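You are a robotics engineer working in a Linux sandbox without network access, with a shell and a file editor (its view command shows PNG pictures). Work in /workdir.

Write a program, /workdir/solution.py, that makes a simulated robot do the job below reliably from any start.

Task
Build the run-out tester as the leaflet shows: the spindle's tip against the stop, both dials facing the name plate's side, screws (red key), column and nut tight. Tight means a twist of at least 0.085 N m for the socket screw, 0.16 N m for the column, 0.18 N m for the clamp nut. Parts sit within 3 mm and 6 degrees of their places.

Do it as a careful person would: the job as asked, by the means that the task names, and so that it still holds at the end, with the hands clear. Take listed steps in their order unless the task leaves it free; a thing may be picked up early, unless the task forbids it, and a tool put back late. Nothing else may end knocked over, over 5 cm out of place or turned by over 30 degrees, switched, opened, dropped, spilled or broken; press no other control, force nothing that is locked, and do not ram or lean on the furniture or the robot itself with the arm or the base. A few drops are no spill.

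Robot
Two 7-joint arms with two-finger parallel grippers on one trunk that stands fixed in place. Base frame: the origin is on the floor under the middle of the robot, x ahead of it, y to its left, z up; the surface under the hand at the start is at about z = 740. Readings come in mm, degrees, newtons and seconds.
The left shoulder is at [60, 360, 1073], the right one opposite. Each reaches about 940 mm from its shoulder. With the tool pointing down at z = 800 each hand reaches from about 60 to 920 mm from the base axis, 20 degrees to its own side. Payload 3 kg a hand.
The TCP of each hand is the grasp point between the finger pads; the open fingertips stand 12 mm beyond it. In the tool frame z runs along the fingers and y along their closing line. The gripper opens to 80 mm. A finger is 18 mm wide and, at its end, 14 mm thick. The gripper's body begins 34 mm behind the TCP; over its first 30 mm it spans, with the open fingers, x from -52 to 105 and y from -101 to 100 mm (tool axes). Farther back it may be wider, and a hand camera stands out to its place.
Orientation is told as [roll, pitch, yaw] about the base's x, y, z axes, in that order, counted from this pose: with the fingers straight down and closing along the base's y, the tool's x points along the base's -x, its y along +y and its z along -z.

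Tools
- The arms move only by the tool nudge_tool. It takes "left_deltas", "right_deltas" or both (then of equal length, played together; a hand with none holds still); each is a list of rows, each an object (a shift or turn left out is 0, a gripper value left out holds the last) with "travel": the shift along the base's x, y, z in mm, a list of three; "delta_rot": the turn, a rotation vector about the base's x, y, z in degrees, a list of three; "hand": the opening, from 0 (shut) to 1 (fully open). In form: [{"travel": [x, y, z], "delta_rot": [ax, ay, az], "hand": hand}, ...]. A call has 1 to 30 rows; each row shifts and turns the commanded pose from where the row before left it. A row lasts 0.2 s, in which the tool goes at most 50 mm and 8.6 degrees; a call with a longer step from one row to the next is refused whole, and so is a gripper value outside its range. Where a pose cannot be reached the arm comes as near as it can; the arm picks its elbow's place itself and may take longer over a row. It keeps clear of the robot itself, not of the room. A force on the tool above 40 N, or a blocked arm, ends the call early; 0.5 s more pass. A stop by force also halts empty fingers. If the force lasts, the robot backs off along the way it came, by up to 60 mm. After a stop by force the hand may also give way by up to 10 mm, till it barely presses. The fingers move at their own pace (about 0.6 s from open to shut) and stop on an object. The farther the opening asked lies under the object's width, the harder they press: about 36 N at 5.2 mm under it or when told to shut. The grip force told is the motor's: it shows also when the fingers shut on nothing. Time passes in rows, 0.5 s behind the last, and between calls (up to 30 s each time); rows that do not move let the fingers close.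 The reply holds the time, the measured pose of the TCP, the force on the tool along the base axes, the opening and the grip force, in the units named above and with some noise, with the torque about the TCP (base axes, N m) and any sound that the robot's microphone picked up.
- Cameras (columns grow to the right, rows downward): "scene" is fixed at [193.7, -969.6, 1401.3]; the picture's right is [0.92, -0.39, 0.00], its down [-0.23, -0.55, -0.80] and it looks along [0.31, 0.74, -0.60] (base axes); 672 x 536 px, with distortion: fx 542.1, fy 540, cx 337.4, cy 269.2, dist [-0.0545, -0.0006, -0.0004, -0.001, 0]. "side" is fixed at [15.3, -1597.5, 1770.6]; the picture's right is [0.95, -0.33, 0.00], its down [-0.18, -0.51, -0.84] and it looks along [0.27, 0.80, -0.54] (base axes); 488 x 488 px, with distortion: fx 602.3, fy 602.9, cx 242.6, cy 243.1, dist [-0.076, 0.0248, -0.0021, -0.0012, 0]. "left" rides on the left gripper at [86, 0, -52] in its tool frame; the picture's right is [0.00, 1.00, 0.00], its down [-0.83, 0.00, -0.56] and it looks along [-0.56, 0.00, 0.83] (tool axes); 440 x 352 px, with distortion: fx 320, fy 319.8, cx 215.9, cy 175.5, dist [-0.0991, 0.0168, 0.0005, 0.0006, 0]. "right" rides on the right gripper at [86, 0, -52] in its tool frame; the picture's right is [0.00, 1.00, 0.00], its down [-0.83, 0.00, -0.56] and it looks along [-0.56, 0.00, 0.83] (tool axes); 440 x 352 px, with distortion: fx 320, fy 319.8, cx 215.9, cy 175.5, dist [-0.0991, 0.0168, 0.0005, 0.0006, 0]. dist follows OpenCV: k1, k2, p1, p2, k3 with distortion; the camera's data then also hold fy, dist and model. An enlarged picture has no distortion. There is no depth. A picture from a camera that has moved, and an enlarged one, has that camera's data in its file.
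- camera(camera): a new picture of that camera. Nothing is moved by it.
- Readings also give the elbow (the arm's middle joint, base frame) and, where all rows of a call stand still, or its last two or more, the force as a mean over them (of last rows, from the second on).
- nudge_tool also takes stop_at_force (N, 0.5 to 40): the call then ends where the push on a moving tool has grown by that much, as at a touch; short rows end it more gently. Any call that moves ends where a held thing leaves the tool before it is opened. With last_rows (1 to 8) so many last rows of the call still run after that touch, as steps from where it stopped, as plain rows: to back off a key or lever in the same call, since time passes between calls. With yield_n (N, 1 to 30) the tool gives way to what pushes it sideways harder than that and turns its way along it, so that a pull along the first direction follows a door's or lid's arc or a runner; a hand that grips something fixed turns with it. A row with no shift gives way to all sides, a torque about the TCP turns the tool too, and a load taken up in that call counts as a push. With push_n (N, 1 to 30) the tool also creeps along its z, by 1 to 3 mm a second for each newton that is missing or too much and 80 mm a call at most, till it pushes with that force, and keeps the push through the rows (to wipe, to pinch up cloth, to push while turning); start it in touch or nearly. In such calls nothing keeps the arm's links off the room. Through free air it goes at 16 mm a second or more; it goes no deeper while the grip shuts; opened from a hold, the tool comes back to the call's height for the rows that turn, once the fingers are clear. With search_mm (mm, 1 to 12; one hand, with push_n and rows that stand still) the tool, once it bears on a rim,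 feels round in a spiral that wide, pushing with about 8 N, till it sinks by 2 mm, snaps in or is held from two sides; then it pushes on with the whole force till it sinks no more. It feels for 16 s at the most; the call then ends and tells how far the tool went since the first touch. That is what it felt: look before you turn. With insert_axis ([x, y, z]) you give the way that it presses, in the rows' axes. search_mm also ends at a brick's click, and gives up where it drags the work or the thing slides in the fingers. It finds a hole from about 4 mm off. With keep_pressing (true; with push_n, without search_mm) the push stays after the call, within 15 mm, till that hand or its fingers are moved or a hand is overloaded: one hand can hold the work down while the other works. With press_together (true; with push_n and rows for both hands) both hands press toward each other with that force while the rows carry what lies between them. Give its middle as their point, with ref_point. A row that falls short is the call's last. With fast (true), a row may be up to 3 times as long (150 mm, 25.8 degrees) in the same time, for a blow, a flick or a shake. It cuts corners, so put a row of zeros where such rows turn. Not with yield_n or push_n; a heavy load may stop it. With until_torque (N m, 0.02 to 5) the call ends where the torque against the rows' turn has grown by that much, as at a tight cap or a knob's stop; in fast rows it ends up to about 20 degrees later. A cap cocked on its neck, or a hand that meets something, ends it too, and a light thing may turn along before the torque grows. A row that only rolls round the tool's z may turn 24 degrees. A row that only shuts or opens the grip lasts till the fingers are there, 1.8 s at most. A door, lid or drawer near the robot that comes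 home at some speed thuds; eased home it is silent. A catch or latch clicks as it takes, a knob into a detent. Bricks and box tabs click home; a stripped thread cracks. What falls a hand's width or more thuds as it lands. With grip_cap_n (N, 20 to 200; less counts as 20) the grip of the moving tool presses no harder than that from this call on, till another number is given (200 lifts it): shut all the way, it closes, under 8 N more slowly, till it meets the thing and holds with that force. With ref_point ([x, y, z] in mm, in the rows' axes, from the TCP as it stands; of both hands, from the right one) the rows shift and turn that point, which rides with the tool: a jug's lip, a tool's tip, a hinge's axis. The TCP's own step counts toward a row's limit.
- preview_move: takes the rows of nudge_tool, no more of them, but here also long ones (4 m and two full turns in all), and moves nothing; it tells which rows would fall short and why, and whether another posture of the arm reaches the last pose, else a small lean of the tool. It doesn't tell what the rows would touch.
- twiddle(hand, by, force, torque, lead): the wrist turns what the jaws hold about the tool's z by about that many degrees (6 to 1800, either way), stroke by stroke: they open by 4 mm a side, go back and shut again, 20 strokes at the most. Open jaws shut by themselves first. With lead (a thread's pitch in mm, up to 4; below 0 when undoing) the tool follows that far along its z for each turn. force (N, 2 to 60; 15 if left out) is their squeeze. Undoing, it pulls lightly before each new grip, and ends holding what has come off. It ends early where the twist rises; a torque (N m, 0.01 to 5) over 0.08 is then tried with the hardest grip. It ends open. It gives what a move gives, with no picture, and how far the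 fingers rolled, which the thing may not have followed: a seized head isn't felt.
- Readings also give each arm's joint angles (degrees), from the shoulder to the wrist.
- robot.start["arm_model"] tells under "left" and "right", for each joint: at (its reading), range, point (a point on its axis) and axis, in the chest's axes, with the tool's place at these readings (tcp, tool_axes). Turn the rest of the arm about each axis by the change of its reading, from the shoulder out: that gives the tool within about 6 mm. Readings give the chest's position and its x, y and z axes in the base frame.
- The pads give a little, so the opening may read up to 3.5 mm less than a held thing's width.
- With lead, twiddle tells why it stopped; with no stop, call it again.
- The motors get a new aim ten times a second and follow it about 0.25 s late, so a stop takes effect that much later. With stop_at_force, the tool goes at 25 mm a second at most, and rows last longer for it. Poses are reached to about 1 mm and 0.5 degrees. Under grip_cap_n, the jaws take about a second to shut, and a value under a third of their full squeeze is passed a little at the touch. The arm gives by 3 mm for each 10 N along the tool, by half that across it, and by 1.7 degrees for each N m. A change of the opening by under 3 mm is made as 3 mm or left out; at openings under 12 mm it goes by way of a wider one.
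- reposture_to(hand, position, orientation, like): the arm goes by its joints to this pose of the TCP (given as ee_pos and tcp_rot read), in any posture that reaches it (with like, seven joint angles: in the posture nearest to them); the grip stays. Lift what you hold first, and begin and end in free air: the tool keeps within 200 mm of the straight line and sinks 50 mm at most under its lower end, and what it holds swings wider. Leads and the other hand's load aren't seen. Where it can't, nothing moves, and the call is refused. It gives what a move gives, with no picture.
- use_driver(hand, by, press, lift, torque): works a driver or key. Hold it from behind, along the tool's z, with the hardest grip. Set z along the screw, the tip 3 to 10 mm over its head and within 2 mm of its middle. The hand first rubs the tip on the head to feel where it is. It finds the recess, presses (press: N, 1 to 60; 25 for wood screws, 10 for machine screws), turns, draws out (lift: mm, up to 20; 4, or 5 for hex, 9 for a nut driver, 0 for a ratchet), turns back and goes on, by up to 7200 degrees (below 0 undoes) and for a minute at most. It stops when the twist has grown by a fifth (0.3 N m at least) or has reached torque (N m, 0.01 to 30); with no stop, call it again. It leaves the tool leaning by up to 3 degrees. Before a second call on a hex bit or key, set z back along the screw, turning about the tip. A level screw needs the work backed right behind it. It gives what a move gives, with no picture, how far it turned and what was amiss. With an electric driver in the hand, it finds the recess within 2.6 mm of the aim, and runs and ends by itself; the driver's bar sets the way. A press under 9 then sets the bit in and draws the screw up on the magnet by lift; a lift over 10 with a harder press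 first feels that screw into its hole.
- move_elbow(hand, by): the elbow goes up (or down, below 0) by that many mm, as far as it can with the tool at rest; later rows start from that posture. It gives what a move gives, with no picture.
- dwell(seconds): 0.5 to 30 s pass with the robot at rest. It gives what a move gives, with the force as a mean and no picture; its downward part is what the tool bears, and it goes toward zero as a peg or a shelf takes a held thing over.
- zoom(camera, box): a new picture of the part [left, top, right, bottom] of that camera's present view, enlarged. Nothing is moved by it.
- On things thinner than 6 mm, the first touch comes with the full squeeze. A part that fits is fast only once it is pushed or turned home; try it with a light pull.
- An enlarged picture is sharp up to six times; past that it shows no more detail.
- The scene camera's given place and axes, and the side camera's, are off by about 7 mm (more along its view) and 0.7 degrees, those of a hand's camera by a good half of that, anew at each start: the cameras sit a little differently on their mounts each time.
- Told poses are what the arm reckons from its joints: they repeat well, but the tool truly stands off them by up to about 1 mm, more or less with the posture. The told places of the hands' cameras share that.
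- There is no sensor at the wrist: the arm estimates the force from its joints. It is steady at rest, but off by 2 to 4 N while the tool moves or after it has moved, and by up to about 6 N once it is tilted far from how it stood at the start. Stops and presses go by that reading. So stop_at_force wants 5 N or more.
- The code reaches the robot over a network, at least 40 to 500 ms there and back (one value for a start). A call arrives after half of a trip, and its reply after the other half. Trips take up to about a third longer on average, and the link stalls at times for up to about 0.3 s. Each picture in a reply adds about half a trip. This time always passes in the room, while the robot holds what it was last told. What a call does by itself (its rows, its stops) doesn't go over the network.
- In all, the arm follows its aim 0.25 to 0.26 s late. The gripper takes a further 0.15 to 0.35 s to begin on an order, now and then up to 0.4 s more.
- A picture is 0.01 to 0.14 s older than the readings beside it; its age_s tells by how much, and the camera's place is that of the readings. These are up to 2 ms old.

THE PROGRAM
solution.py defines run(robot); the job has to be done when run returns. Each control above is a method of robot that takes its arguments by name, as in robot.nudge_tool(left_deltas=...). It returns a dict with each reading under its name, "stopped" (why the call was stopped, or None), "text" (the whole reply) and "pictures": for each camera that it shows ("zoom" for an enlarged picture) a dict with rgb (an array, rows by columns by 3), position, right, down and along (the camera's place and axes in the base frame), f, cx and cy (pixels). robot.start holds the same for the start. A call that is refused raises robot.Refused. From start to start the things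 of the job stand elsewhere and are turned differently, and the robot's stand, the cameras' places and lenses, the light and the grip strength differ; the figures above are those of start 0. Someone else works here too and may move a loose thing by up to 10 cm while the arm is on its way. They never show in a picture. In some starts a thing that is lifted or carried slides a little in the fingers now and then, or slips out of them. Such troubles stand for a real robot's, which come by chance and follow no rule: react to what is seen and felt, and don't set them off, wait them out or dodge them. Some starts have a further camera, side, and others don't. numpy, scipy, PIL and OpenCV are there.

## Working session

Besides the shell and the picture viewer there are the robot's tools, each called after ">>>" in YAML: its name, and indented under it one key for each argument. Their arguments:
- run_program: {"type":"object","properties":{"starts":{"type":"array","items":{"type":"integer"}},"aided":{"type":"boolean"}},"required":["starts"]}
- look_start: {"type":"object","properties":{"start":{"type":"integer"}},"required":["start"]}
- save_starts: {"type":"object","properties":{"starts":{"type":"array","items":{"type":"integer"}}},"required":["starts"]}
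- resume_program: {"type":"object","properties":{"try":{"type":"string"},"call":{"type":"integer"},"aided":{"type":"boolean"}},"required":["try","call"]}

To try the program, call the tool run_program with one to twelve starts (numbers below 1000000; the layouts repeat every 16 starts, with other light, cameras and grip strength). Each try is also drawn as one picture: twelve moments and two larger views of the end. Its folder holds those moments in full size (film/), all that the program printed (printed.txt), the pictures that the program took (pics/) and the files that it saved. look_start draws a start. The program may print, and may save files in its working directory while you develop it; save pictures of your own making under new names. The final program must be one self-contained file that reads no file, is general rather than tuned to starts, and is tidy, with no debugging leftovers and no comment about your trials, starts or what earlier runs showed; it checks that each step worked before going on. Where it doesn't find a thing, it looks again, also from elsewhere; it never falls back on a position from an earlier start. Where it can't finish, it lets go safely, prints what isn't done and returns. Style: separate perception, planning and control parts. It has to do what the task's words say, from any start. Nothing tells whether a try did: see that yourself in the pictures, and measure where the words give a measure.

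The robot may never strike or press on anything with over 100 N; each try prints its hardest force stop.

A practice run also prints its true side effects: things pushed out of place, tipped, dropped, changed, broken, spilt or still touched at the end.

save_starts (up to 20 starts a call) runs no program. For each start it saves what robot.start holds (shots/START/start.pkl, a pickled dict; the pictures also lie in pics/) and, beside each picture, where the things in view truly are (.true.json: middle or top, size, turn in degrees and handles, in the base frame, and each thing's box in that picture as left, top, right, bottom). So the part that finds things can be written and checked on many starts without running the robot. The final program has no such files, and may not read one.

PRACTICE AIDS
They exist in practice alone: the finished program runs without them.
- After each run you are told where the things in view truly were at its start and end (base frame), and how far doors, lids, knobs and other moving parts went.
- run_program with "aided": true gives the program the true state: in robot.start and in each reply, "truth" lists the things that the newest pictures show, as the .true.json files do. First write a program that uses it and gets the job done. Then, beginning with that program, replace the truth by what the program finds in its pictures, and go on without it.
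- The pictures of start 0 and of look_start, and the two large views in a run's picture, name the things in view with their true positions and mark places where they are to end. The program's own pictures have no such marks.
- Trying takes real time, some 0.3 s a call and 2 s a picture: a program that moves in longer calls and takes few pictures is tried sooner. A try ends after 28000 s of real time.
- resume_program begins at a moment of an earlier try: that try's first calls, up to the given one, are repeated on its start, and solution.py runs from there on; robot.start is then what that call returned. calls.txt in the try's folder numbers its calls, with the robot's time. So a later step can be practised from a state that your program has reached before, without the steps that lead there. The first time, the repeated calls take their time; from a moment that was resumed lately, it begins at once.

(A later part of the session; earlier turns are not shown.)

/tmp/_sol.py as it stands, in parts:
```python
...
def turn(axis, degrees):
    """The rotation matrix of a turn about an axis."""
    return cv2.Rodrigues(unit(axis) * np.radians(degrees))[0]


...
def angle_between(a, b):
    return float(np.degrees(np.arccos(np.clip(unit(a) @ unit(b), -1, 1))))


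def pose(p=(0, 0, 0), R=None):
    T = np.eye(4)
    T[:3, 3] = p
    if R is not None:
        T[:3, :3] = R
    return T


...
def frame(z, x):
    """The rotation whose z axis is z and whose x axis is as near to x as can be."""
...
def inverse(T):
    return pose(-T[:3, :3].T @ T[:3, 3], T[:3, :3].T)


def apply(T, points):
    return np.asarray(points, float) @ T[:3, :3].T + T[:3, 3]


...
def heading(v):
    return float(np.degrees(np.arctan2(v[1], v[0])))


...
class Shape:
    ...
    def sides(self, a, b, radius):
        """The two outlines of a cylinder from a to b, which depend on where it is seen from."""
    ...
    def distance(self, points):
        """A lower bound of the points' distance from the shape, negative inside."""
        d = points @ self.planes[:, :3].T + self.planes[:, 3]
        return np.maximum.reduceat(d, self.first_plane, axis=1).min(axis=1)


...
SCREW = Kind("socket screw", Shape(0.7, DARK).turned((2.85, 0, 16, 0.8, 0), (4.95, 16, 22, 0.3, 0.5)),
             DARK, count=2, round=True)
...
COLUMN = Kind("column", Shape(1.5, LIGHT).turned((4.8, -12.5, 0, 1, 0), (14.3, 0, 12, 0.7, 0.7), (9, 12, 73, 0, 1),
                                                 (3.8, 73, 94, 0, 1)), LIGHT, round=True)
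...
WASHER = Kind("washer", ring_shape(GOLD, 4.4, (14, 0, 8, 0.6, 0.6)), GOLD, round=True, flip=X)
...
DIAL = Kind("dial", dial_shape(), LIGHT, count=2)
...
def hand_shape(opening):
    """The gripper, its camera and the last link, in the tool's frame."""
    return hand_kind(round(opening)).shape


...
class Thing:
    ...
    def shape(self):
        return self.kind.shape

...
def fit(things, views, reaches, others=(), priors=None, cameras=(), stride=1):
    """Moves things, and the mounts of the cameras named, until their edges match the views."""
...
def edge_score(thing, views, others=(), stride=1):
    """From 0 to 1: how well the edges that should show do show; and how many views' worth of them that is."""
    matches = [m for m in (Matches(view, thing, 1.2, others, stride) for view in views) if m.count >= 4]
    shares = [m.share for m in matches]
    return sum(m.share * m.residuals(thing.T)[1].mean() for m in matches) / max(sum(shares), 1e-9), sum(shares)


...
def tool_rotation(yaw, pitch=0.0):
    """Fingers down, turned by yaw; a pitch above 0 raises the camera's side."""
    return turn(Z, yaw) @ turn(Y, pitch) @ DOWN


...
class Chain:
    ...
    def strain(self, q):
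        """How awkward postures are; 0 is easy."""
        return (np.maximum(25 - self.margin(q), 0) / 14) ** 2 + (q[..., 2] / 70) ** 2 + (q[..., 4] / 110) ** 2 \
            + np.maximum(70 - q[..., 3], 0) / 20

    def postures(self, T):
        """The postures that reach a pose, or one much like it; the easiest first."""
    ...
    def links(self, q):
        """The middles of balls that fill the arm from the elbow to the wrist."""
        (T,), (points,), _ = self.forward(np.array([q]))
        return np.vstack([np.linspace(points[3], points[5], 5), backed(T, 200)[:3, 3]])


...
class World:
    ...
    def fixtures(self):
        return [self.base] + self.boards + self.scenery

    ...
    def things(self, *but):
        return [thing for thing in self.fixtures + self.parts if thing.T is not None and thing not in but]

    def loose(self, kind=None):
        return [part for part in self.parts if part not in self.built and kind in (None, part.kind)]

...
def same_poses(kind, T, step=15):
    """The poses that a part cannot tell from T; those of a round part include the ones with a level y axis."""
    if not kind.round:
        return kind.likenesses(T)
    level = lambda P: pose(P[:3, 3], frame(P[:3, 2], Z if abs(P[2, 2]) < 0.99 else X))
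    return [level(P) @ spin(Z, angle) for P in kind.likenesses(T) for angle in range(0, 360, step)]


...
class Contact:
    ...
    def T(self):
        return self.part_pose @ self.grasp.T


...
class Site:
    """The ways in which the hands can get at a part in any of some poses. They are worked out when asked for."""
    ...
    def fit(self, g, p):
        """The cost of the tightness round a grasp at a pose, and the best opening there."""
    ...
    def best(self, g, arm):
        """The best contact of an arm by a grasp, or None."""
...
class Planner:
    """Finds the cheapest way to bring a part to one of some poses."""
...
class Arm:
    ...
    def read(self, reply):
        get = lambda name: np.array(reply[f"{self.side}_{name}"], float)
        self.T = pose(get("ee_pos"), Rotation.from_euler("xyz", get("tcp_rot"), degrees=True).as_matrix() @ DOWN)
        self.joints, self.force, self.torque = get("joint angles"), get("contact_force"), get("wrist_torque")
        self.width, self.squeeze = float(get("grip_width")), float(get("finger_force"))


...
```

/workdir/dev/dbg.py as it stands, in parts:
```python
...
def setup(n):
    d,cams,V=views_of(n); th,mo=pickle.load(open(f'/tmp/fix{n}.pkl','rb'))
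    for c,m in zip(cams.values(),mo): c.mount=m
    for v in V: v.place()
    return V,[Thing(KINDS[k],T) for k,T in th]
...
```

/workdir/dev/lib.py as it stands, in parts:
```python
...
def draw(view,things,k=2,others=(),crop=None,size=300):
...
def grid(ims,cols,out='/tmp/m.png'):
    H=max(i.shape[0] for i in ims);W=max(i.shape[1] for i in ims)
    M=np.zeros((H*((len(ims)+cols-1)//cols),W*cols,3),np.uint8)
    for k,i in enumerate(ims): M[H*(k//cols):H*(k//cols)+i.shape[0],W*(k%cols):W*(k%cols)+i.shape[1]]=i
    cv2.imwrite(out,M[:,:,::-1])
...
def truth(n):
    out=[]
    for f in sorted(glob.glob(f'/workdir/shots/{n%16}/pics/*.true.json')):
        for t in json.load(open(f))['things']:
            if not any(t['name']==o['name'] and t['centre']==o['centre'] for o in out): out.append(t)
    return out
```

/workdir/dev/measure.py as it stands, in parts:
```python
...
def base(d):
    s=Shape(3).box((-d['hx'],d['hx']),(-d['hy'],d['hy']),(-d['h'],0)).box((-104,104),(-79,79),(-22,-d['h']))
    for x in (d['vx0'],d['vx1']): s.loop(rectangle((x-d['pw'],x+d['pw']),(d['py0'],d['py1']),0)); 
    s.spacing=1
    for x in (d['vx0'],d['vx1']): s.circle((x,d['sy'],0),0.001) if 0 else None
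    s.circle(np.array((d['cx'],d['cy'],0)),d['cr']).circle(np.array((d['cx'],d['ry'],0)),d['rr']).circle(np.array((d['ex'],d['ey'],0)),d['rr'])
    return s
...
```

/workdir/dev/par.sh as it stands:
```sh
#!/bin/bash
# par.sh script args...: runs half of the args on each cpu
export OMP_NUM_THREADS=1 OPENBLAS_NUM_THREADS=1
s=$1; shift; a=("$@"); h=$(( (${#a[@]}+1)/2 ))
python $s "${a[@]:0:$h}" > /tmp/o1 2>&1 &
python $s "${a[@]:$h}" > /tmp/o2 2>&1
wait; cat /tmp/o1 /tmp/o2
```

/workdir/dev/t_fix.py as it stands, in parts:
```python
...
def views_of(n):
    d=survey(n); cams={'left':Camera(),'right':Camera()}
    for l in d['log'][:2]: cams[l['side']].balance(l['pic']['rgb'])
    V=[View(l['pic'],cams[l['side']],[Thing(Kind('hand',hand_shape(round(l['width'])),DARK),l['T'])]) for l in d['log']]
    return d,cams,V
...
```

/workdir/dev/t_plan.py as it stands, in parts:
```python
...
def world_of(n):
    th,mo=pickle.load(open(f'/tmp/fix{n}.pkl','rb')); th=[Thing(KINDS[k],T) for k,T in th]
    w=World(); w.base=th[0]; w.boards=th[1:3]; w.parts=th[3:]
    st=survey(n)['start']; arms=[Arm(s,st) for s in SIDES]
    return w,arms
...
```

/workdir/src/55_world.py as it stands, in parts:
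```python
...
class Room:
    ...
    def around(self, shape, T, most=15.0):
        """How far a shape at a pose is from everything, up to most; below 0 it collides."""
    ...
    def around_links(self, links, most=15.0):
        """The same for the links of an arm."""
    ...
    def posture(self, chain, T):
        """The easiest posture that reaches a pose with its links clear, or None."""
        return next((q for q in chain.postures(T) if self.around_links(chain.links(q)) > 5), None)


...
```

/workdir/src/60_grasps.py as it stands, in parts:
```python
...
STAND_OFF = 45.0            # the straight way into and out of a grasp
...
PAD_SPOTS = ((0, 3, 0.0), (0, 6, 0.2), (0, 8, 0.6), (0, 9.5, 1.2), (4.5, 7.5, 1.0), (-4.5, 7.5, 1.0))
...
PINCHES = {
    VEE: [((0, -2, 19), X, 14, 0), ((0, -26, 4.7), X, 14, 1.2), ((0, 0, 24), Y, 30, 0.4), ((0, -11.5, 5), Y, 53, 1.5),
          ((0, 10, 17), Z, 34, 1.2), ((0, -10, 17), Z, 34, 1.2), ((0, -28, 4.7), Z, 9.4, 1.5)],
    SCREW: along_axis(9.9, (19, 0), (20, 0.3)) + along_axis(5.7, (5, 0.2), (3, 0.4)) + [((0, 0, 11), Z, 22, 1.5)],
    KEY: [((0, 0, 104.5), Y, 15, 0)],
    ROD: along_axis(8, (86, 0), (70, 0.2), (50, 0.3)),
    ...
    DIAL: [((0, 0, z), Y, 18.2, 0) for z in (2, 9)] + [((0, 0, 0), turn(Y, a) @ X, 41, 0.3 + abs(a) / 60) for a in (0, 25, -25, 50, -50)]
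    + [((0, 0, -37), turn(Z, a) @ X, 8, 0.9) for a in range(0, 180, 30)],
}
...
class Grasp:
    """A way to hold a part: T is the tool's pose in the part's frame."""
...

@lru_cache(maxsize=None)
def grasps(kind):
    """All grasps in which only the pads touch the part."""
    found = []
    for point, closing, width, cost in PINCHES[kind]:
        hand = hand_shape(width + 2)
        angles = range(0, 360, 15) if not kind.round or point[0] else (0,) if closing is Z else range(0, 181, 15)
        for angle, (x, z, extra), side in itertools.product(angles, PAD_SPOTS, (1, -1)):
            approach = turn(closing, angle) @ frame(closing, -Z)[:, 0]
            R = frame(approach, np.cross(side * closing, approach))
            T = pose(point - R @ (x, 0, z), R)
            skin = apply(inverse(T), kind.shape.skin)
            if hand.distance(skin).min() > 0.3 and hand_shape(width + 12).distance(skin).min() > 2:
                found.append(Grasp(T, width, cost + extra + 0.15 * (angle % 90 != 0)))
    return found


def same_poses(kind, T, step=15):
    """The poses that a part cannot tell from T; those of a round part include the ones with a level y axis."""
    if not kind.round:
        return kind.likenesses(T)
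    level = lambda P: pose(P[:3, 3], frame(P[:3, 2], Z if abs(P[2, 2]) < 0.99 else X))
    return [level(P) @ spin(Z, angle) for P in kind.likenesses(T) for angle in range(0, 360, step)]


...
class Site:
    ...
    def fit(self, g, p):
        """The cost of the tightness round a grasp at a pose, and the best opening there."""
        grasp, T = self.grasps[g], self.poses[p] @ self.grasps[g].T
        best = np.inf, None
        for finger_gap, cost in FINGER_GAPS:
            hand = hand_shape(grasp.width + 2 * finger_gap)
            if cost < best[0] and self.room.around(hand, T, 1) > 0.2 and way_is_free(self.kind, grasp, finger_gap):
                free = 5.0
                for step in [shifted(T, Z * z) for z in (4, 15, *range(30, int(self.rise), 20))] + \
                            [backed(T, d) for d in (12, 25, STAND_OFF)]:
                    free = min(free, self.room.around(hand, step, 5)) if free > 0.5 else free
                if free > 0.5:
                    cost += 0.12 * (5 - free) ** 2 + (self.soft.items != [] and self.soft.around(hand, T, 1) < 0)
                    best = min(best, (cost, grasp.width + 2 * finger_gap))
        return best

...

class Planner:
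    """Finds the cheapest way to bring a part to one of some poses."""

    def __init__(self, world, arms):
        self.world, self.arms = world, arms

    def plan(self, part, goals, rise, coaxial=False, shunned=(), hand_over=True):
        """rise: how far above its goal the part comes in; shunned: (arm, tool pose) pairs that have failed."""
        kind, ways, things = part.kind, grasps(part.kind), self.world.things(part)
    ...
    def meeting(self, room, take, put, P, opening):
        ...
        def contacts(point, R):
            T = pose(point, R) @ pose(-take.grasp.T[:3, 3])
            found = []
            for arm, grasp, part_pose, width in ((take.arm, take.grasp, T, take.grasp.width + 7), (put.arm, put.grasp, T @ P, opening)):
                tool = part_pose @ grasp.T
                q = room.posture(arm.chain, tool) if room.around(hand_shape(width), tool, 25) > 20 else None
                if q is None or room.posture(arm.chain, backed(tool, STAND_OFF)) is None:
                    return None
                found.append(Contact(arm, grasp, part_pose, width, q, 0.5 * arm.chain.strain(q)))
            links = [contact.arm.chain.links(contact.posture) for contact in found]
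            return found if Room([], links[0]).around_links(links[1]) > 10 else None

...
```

```bash
cd /workdir && export OMP_NUM_THREADS=1; python - <<'E'
p='src/60_grasps.py'; s=open(p).read()
old=s[s.index('@lru_cache(maxsize=None)\ndef grasps(kind):'):s.index('def same_poses')]
new='''@lru_cache(maxsize=None)
def grasps(kind):
    """The grasps that a kind's pinches allow, from all sides."""
    found = []
    for point, closing, width, cost in PINCHES[kind]:
        angles = range(0, 360, 15) if not kind.round or point[0] else (0,) if closing is Z else range(0, 181, 15)
        for angle, side in itertools.product(angles, (1, -1)):
            approach = turn(closing, angle) @ frame(closing, -Z)[:, 0]
            R = frame(approach, np.cross(side * closing, approach))
            found += [Grasp(pose(point - R @ (x, 0, z), R), width, cost + extra + 0.15 * (angle % 90 != 0))
                      for x, z, extra in PAD_SPOTS]
    return found


@lru_cache(maxsize=None)
def way_is_free(kind, grasp, finger_gap):
    """Whether the open fingers get in and out past the part itself, and only the pads touch it when they shut."""
    skin, hand = apply(inverse(grasp.T), kind.shape.skin), hand_shape(grasp.width + 2 * finger_gap)
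    return hand_shape(grasp.width + 2).distance(skin).min() > 0.3 and \\
        all(hand.distance(skin + d * Z).min() > 0.6 * min(finger_gap, 3.5) for d in (0, 8, 18, 30, STAND_OFF))


'''
s=s.replace(old,new)
a=s.index('@lru_cache(maxsize=None)\ndef way_is_free(kind, grasp, finger_gap):\n    """Whether the open fingers get in and out past the part itself."""')
s=s[:a]+s[s.index('class Planner:'):]
s=s.replace("self.room.around(hand, T, 1) > 0.2 and","self.room.around(hand, T, 1) > -0.5 and")
s=s.replace("for a in range(0, 180, 30)],","for a in range(0, 180, 15)],")
s=s.replace("q, 0.5 * arm.chain.strain(q)))","q,\n                                     0.5 * arm.chain.strain(q) + 0.4 * max(tool[2, 2] + 0.7, 0)))")
open(p,'w').write(s)
p='src/55_world.py'; s=open(p).read()
s=s.replace("self.around_links(chain.links(q)) > 5","self.around_links(chain.links(q)) > 12")
open(p,'w').write(s)
E
C=4.5 dev/par.sh dev/t_plan.py 0 1 2 3 4 5 6 7 | cut -c1-170
```

```text
== layout 0
socket screw tilt  78  6.3s  6.3 l w10 o22 lean33 c0.9 | l w10 o22 lean45 c3.9 
socket screw tilt  83  6.3s  7.8 l w6 o18 lean7 c0.6 | r w10 o22 lean0 c0.0 | HO l w6 o13 lean52 c0.2 r w10 o22 lean52 c0.2[540.   0. 860.]
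column       tilt  95  8.7s  5.9 r w18 o30 lean16 c0.7 | l w18 o30 lean0 c0.0 | HO r w18 o25 lean52 c0.2 l w18 o30 lean52 c0.2[540.   0. 860.]
washer       tilt  39  2.8s  6.0 l w28 o40 lean39 c1.5 | l w28 o40 lean0 c0.1 
dial         tilt  91  1.6s  7.5 r w8 o20 lean12 c1.0 | l w18 o30 lean0 c0.0 | HO r w8 o15 lean52 c0.2 l w18 o30 lean52 c0.2[540.   0. 860.]
dial         tilt  89  1.8s  5.8 r w8 o20 lean4 c0.1 | l w18 o30 lean0 c0.0 | HO r w8 o15 lean52 c0.2 l w18 o30 lean52 c0.2[540.   0. 860.]
== layout 1
socket screw tilt  76  1.3s  4.9 l w10 o22 lean46 c1.4 | l w10 o22 lean30 c1.8 
socket screw tilt  81  2.7s  10.9 l w10 o22 lean21 c2.3 | l w10 o22 lean60 c6.6 
column       tilt  94  9.1s  NONE [ 458. -293.  761.]
dial         tilt  89  1.7s  4.8 r w8 o20 lean19 c0.2 | l w18 o30 lean0 c0.0 | HO r w8 o15 lean52 c0.2 l w18 o30 lean52 c0.2[480. -90. 860.]
dial         tilt  91  2.9s  5.3 r w41 o53 lean30 c0.7 | l w18 o30 lean0 c0.0 | HO r w41 o48 lean64 c0.4 l w18 o30 lean64 c0.4[540.   0. 860.]
== layout 2
vee block    tilt  88  2.0s  7.9 l w9 o16 lean28 c1.3 | r w14 o26 lean0 c0.0 | HO l w9 o16 lean52 c0.3 r w14 o26 lean52 c0.2[ 420. -180.  860.]
socket screw tilt  75  2.1s  NONE [475. 383. 753.]
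socket screw tilt  88  1.7s  NONE [444. 431. 753.]
column       tilt 104  7.0s  6.2 r w29 o41 lean1 c0.0 | l w18 o30 lean0 c0.0 | HO r w29 o36 lean58 c0.2 l w18 o30 lean58 c0.3[ 540. -180.  860.]
dial         tilt 104  3.0s  5.6 r w41 o53 lean14 c0.7 | l w18 o30 lean0 c0.0 | HO r w41 o48 lean58 c0.3 l w18 o30 lean58 c0.2[540. 180. 860.]
dial         tilt  85  2.8s  5.2 r w18 o30 lean40 c0.9 | r w18 o30 lean45 c3.8 
== layout 3
socket screw tilt  81  4.4s  7.5 l w6 o18 lean9 c0.2 | r w10 o22 lean0 c0.0 | HO l w6 o13 lean52 c0.2 r w10 o22 lean52 c0.2[540.   0. 860.]
socket screw tilt  78  1.3s  NONE [421. 350. 754.]
column       tilt  95  6.9s  5.2 r w18 o30 lean5 c0.6 | l w18 o30 lean0 c0.0 | HO r w18 o25 lean52 c0.2 l w18 o30 lean52 c0.2[540.   0. 860.]
sleeve       tilt  88  6.3s  4.9 r w28 o40 lean2 c0.0 | l w28 o40 lean0 c0.1 | HO r w28 o35 lean52 c0.2 l w28 o40 lean52 c0.2[540.   0. 860.]
dial         tilt  88  1.5s  8.2 r w41 o53 lean21 c1.1 | l w18 o30 lean0 c0.0 | HO r w41 o48 lean58 c0.3 l w18 o30 lean58 c0.3[540.   0. 860.]
dial         tilt  91  1.7s  5.8 r w41 o53 lean14 c0.2 | l w18 o30 lean0 c0.0 | HO r w41 o48 lean58 c0.3 l w18 o30 lean58 c0.3[540.   0. 860.]
== layout 4
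socket screw tilt  77  6.5s  6.7 l w10 o22 lean32 c0.9 | l w10 o22 lean45 c3.8 
socket screw tilt  74  1.8s  NONE [481. 410. 753.]
column       tilt 103  7.1s  4.6 r w18 o30 lean13 c0.7 | l w18 o30 lean0 c0.0 | HO r w18 o25 lean52 c0.2 l w18 o30 lean52 c0.2[540. -90. 860.]
dial         tilt  85  2.1s  5.3 r w8 o20 lean15 c0.2 | l w18 o30 lean0 c0.0 | HO r w8 o15 lean52 c0.2 l w18 o30 lean52 c0.2[540. -90. 860.]
dial         tilt  90  3.3s  5.4 r w8 o20 lean15 c0.3 | l w18 o30 lean0 c0.0 | HO r w8 o15 lean58 c0.2 l w18 o30 lean58 c0.3[540. -90. 900.]
== layout 5
socket screw tilt  80  1.4s  NONE [524. 430. 753.]
socket screw tilt  78  3.8s  7.0 l w10 o22 lean33 c1.1 | l w10 o22 lean45 c4.2 
dial         tilt  92  2.5s  7.0 r w8 o15 lean15 c1.6 | l w18 o30 lean0 c0.0 | HO r w8 o15 lean52 c0.2 l w18 o30 lean52 c0.2[540. -90. 860.]
dial         tilt  91  2.1s  5.4 r w8 o20 lean1 c0.4 | l w18 o30 lean0 c0.0 | HO r w8 o15 lean52 c0.2 l w18 o30 lean52 c0.2[540. -90. 860.]
== layout 6
socket screw tilt  74  1.4s  4.9 l w10 o22 lean44 c1.3 | l w10 o22 lean30 c1.9 
socket screw tilt  80  3.3s  NONE [575. 392. 753.]
column       tilt  97 18.3s  10.2 r w18 o25 lean17 c2.5 | l w18 o30 lean0 c0.1 | HO r w18 o25 lean58 c0.3 l w18 o30 lean58 c0.4[420. -90. 860.]
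dial         tilt  80  1.1s  5.3 r w8 o20 lean11 c0.3 | l w18 o30 lean0 c0.0 | HO r w8 o15 lean47 c0.1 l w18 o30 lean47 c0.1[540. 180. 860.]
== layout 7
socket screw tilt  78  2.4s  6.5 l w10 o22 lean48 c2.1 | l w10 o22 lean30 c2.6 
socket screw tilt  87  1.8s  NONE [653. 483. 753.]
column       tilt  94  6.9s  6.5 r w29 o41 lean4 c0.0 | l w18 o30 lean0 c1.7 | HO r w29 o36 lean52 c0.3 l w18 o30 lean52 c0.2[420.   0. 860.]
washer       tilt   2  2.6s  NONE [ 658. -258.  753.]
dial         tilt  92  2.8s  8.2 r w8 o20 lean3 c0.2 | l w41 o53 lean15 c2.8 | HO r w8 o15 lean47 c0.2 l w41 o53 lean47 c0.2[420.   0. 860.]
dial         tilt  92  2.2s  NONE [ 533. -370.  758.]
```

```bash
cd /workdir && export OMP_NUM_THREADS=1; cat > /tmp/d.py <<'E'
import sys; sys.path.insert(0,'dev'); from dbg import *
ims=[]
for n in range(16):
    V,th=setup(n)
    for p in th:
        if p.kind is SCREW and p.T is not None:
            c=apply(inverse(th[1].T),p.centre); a=(th[1].T[:3,:3].T@p.T[:3,2])
            print(n,c.round(),a.round(2),end=' | ')
    print()
for n,kind,c in ((2,SCREW,(475,383,753)),(2,SCREW,(444,431,753)),(3,SCREW,(421,350,754)),(4,SCREW,(481,410,753)),(5,SCREW,(524,430,753)),(6,SCREW,(575,392,753)),(7,SCREW,(653,483,753)),(1,COLUMN,(458,-293,761)),(7,WASHER,(658,-258,753)),(7,DIAL,(533,-370,758))):
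    V,th=setup(n); c=np.array(c,float); i=2 if c[1]>0 else 3
    ims.append(draw(V[i],[t for t in th[3:] if t.T is not None and np.linalg.norm(t.centre-c)<20],others=th[:3],crop=(c,70),size=300))
grid(ims,5)
E
python /tmp/d.py
```

```text
0 [-77. -50.   5.] [-0.25  0.95  0.21] | 0 [-42. -41.   4.] [-0.07 -0.99  0.12] | 
1 [-61. -77.   4.] [-0.92  0.29  0.25] | 1 [-21. -28.   4.] [ 0.49 -0.86  0.15] | 
2 [-69.  68.   4.] [0.72 0.64 0.26] | 2 [-116.   37.    4.] [0.19 0.98 0.03] | 
3 [-26.  70.   5.] [ 0.9  -0.42  0.16] | 3 [-84.  -1.   5.] [-0.76  0.62  0.2 ] | 
4 [-93. -42.   4.] [0.29 0.93 0.23] | 4 [-51.   6.   3.] [-0.95 -0.13  0.27] | 
5 [-61.  75.   4.] [ 0.88 -0.45  0.17] | 5 [-93.  72.   4.] [0.52 0.83 0.21] | 
6 [-11. -44.   4.] [-0.9   0.34  0.27] | 6 [-64.  68.   4.] [-0.14  0.98  0.17] | 
7 [-67. -32.   4.] [-0.95  0.21  0.21] | 7 [-127.   30.    5.] [-0.18  0.98  0.05] | 
8 [-19.  -8.   3.] [ 0.53 -0.84  0.12] | 8 [-51. -19.   4.] [-0.87 -0.45  0.18] | 
9 [ -9. -40.   5.] [-0.81  0.55  0.21] | 9 [-47. -37.   4.] [-0.51 -0.85  0.1 ] | 
10 [-113.   46.    5.] [ 0.98 -0.07  0.17] | 10 [-20. -55.   4.] [-0.84 -0.5   0.23] | 
11 [-28. -38.   4.] [0.12 0.97 0.2 ] | 11 [-63.  46.   6.] [-0.99  0.11 -0.08] | 
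12 [-92.  82.   4.] [-0.97 -0.13  0.22] | 12 [-46.  53.   4.] [-0.53  0.83  0.17] | 

14 [-125.  -44.    3.] [-0.43 -0.89  0.16] | 14 [-43.   7.   4.] [-0.96 -0.17  0.22] | 
15 [-88.  67.   4.] [ 0.4  -0.9   0.15] | 15 [-152.   62.   -5.] [ 0.96 -0.19  0.23] | 
```

View /tmp/m.png

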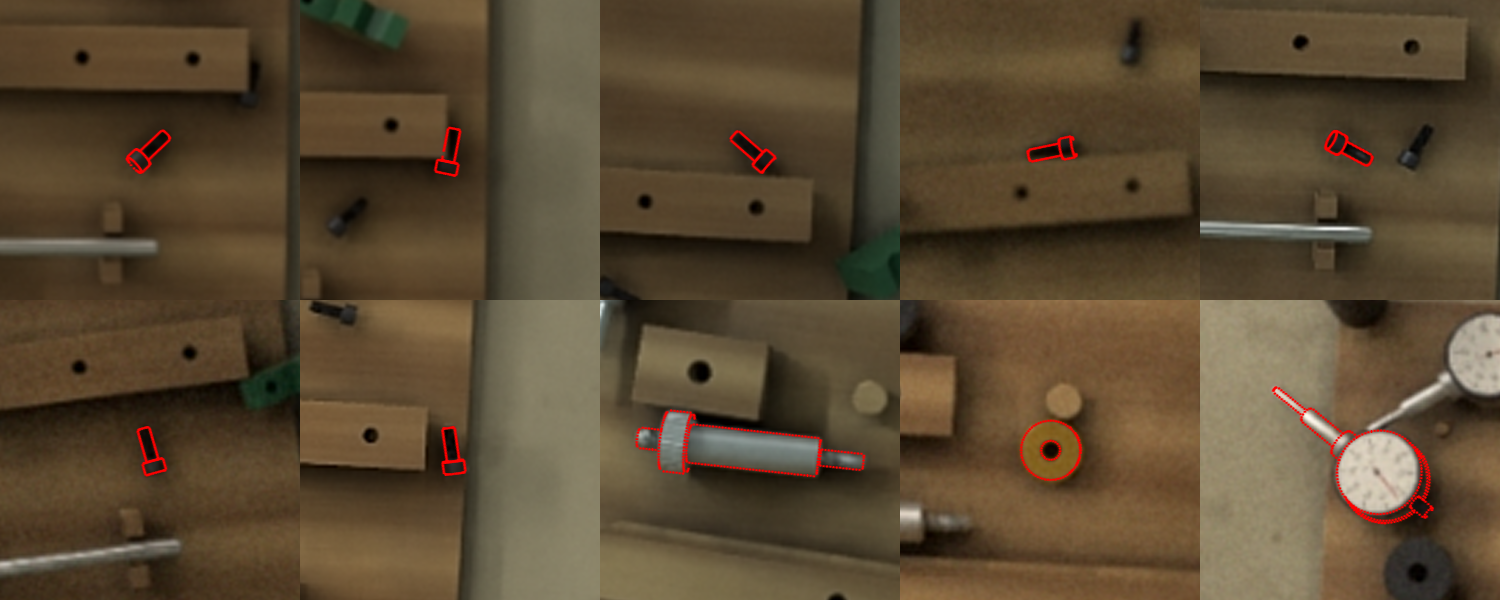

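```bash
cd /workdir && export OMP_NUM_THREADS=1; cat > dev/why.py <<'E'
import sys; sys.path.insert(0,'dev'); from t_plan import *
from collections import Counter
def why(n,kind,idx):
    w,arms=world_of(n); P=Planner(w,arms); k=0
    for kd,T,rise,co in SEATS:
        ps=[p for p in w.loose(kd) if p.T is not None]
        if not ps: continue
        part=ps[0]
        if kd is kind:
            if k==idx: break
            k+=1
        part.T=w.base.T@T; w.built.append(part)
    ways=grasps(kind); print('--',n,kind.name,'lowest',apply(part.T,part.shape.corners)[:,2].min().round(1))
    for name,poses,lc,r in (('take',same_poses(kind,part.T),.5,20),('put',same_poses(kind,w.base.T@T),1.6,rise)):
        s=Site(kind,ways,poses,w.things(part),lc,r); C=Counter()
        for g in range(len(ways)):
            if name=='put' and s.least[g]>.5: continue
            ok=any(s.fit(g,p)[0]<np.inf for p in np.flatnonzero(s.bounds[g]<np.inf))
            if ok:
                G=ways[g].T; C[(ways[g].width,round(G[2,3]),round(angle_between(G[:3,2],-Z)),''.join(a.side[0] for a in arms if s.best(g,a)))]+=1
        print(name,sorted(C)[:28])
for a in sys.argv[1:]:
    n,k,i=a.split(':'); why(int(n),globals()[k],int(i))
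E
dev/par.sh dev/why.py 6:SCREW:1 5:SCREW:0 3:SCREW:1 7:WASHER:0 7:DIAL:1 1:COLUMN:0
```

```text
-- 6 socket screw lowest 748.9
take [(5.7, 5, 75, 'l'), (5.7, 5, 90, 'l'), (5.7, 7, 75, 'l'), (9.9, 17, 75, 'l'), (9.9, 17, 105, 'l'), (9.9, 18, 75, 'l'), (9.9, 18, 105, 'l'), (9.9, 19, 60, 'l'), (9.9, 19, 90, 'l'), (9.9, 20, 60, 'l'), (9.9, 20, 90, 'l'), (9.9, 21, 75, 'l'), (9.9, 21, 105, 'l'), (9.9, 22, 75, 'l'), (9.9, 22, 105, 'l'), (9.9, 24, 90, 'l')]
put [(9.9, 22, 0, 'lr'), (9.9, 22, 15, 'lr'), (9.9, 23, 0, 'lr'), (9.9, 23, 15, 'lr'), (9.9, 25, 0, 'lr'), (9.9, 25, 15, 'lr'), (9.9, 26, 0, 'lr'), (9.9, 26, 15, 'lr'), (9.9, 27, 0, 'lr'), (9.9, 27, 15, 'lr'), (9.9, 28, 0, 'lr'), (9.9, 28, 15, 'lr'), (9.9, 29, 15, 'lr'), (9.9, 30, 0, 'lr')]
-- 5 socket screw lowest 748.8
take [(9.9, 25, 75, 'l'), (9.9, 26, 75, 'l')]
put [(9.9, 22, 0, 'lr'), (9.9, 22, 15, 'lr'), (9.9, 23, 0, 'lr'), (9.9, 23, 15, 'lr'), (9.9, 25, 0, 'lr'), (9.9, 25, 15, 'lr'), (9.9, 26, 0, 'lr'), (9.9, 26, 15, 'lr'), (9.9, 27, 0, 'lr'), (9.9, 27, 15, 'lr'), (9.9, 28, 0, 'lr'), (9.9, 28, 15, 'lr'), (9.9, 29, 15, 'lr'), (9.9, 30, 0, 'lr')]
-- 3 socket screw lowest 749.3
take []
put [(9.9, 22, 0, 'lr'), (9.9, 22, 15, 'lr'), (9.9, 23, 0, 'lr'), (9.9, 23, 15, 'lr'), (9.9, 25, 0, 'lr'), (9.9, 25, 15, 'lr'), (9.9, 26, 0, 'lr'), (9.9, 26, 15, 'lr'), (9.9, 27, 0, 'lr'), (9.9, 27, 15, 'lr'), (9.9, 28, 0, 'lr'), (9.9, 28, 15, 'lr'), (9.9, 29, 15, 'lr'), (9.9, 30, 0, 'lr')]
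-- 7 washer lowest 748.4
take []
put [(28, -6, 180, 'lr'), (28, -5, 165, 'lr'), (28, -4, 165, 'lr'), (28, -4, 180, 'lr'), (28, -3, 180, 'lr'), (28, -2, 165, 'lr'), (28, -2, 180, 'lr'), (28, 1, 165, 'lr'), (28, 1, 180, 'lr'), (28, 7, 0, 'lr'), (28, 7, 15, 'lr'), (28, 10, 0, 'lr'), (28, 10, 15, 'lr'), (28, 12, 0, 'lr'), (28, 12, 15, 'lr'), (28, 13, 15, 'lr'), (28, 14, 0, 'lr')]
-- 7 dial lowest 747.6
take [(8, -45, 120, 'r'), (8, -45, 135, 'r'), (8, -45, 150, 'r'), (8, -44, 135, 'r'), (8, -43, 105, 'r'), (8, -43, 135, 'r'), (8, -42, 90, 'r'), (8, -42, 120, 'r'), (8, -41, 120, 'r'), (8, -41, 135, 'r'), (8, -41, 150, 'r'), (8, -40, 120, 'r'), (8, -39, 75, 'r'), (8, -39, 105, 'r'), (8, -39, 135, 'r'), (8, -37, 60, 'r'), (8, -37, 90, 'r'), (8, -35, 75, 'r'), (41, -7, 142, 'r'), (41, -6, 104, 'r'), (41, -6, 130, 'r'), (41, -5, 120, 'r'), (41, -5, 130, 'r'), (41, -4, 90, 'r'), (41, -4, 117, 'r'), (41, -4, 142, 'r'), (41, -2, 76, 'r'), (41, -2, 104, 'r')]
put [(18.2, 5, 0, 'r'), (18.2, 5, 15, 'r'), (18.2, 8, 0, 'r'), (18.2, 8, 15, 'r'), (18.2, 10, 0, 'r'), (18.2, 10, 15, 'r'), (18.2, 11, 15, 'r'), (18.2, 12, 0, 'r'), (18.2, 12, 15, 'r'), (18.2, 15, 0, 'r'), (18.2, 15, 15, 'r'), (18.2, 16, 0, 'r'), (18.2, 17, 0, 'r'), (18.2, 17, 15, 'r'), (18.2, 18, 0, 'r'), (18.2, 18, 15, 'r')]
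-- 1 column lowest 748.6
take [(18, 56, 105, 'lr'), (18, 56, 105, 'r'), (18, 58, 90, 'lr'), (18, 60, 105, 'lr'), (18, 60, 105, 'r'), (18, 62, 90, 'lr'), (18, 64, 75, 'lr'), (18, 64, 105, 'lr'), (18, 64, 105, 'r'), (18, 66, 90, 'lr'), (18, 68, 105, 'lr'), (18, 68, 105, 'r'), (18, 70, 90, 'lr')]
put [(18, 65, 0, 'lr'), (18, 65, 15, 'lr'), (18, 68, 0, 'lr'), (18, 68, 15, 'lr'), (18, 69, 0, 'lr'), (18, 69, 15, 'lr'), (18, 70, 0, 'lr'), (18, 70, 15, 'lr'), (18, 71, 15, 'lr'), (18, 72, 0, 'lr'), (18, 72, 15, 'lr'), (18, 74, 0, 'lr'), (18, 74, 15, 'lr'), (18, 75, 15, 'lr'), (18, 76, 0, 'lr')]
```

```bash
cd /workdir && export OMP_NUM_THREADS=1; cat > /tmp/d.py <<'E'
import sys; sys.path.insert(0,'dev'); from t_plan import *
for n in range(16):
    w,arms=world_of(n); T=w.base.T@pose((17,-22,112))
    print(n,T[:3,3].round(),round(heading(T[:3,0])),end=' ')
    for a in arms:
        for yaw in (0,180):
            P=pose(T[:3,3],tool_rotation(heading(T[:3,0])+yaw)); q=a.chain.postures(P)
            print(a.side[0],f'{a.chain.strain(q[0]):.1f} q4={q[0][3]:.0f} q7={q[0][6]:.0f}' if len(q) else '-',end=' | ')
    print()
E
python /tmp/d.py
```

```text
0 [ 416. -101.  874.] 90 l 1.1 q4=118 q7=-194 | l 0.0 q4=120 q7=-44 | r 0.0 q4=149 q7=-53 | r 2.2 q4=143 q7=80 | 
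1 [426.  54. 874.] -13 l 0.0 q4=142 q7=26 | l 0.0 q4=142 q7=-151 | r 0.0 q4=127 q7=60 | r 0.1 q4=127 q7=-113 | 
2 [459.  49. 874.] 127 l 0.3 q4=136 q7=-192 | l 0.0 q4=136 q7=-12 | r 0.1 q4=123 q7=-73 | r 0.0 q4=123 q7=93 | 
3 [405. -22. 874.] 88 l 2.5 q4=129 q7=92 | l 0.0 q4=134 q7=-40 | r 0.0 q4=141 q7=-41 | r 2.4 q4=135 q7=91 | 
4 [470.  53. 874.] 9 l 0.0 q4=135 q7=42 | l 0.0 q4=135 q7=-132 | r 0.0 q4=120 q7=32 | r 0.1 q4=120 q7=-137 | 
5 [415.  37. 874.] -59 l 0.0 q4=142 q7=-14 | l 0.5 q4=142 q7=-193 | r 0.2 q4=131 q7=98 | r 0.1 q4=131 q7=-80 | 
6 [542.  15. 874.] -175 l 0.0 q4=118 q7=-134 | l 0.1 q4=118 q7=48 | r 0.0 q4=114 q7=-141 | r 0.1 q4=114 q7=40 | 
7 [325. 306. 875.] -90 l - | l - | r 0.3 q4=84 q7=-188 | r 0.0 q4=85 q7=-24 | 
8 [546.  14. 873.] 99 l 2.0 q4=115 q7=-200 | l 0.0 q4=117 q7=-40 | r 0.0 q4=113 q7=-55 | r 0.7 q4=112 q7=104 | 
9 [522.  31. 874.] -12 l 0.0 q4=124 q7=29 | l 0.0 q4=124 q7=-152 | r 0.1 q4=115 q7=45 | r 0.1 q4=115 q7=-121 | 
10 [410. -40. 874.] -146 l 0.1 q4=131 q7=-91 | l 0.0 q4=131 q7=79 | r 0.0 q4=143 q7=-170 | r 0.0 q4=142 q7=7 | 
11 [422.  62. 874.] -163 l 0.0 q4=144 q7=-122 | l 0.1 q4=144 q7=60 | r 0.1 q4=126 q7=-142 | r 0.0 q4=126 q7=30 | 
12 [462.  -3. 874.] -12 l 0.0 q4=129 q7=26 | l 0.0 q4=129 q7=-145 | r 0.0 q4=130 q7=51 | r 0.0 q4=130 q7=-122 | 
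13 [469.  -4. 874.] -14 l 0.0 q4=128 q7=24 | l 0.0 q4=128 q7=-147 | r 0.0 q4=129 q7=52 | r 0.0 q4=129 q7=-121 | 
14 [514.   2. 874.] -69 l 0.0 q4=121 q7=-25 | l 0.7 q4=119 q7=-185 | r 0.2 q4=121 q7=99 | r 0.0 q4=121 q7=-67 | 
15 [485. -10. 874.] 141 l 0.0 q4=124 q7=-173 | l 0.1 q4=124 q7=8 | r 0.0 q4=127 q7=-96 | r 0.1 q4=127 q7=71 | 
```

```bash
cd /workdir && export OMP_NUM_THREADS=1; cat > /tmp/d.py <<'E'
import sys; sys.path.insert(0,'dev'); from t_fix import *
d,cams,V=views_of(7); F=fixtures(V,cams)
print([(t.kind.name,t.T[:3,3].round(),round(edge_score(t,V,F)[0],2)) for t in F],[t for t in truth(7) if 'base' in t['name'] or 'leaf' in t['name']])
grid([draw(v,F,k=1.6) for v in V[:2]]+[cv2.imread('shots/7/pics/000_scene.png')[:,:,::-1]],3)
E
python /tmp/d.py
```

```text
[('base', array([347., 323., 763.]), np.float64(0.17)), ('vee board', array([616., 358., 749.]), np.float64(0.41)), ('gauge board', array([ 615., -251.,  750.]), np.float64(0.41))] [{'name': 'tester base', 'centre': [579.0, 47.0, 751.0], 'size': [208.0, 158.0, 22.0], 'yaw': -95.0, 'tilt': 0, 'foot_top_z': [740.0, 762.0], 'box': [-17, -13, 152, 161]}]
```

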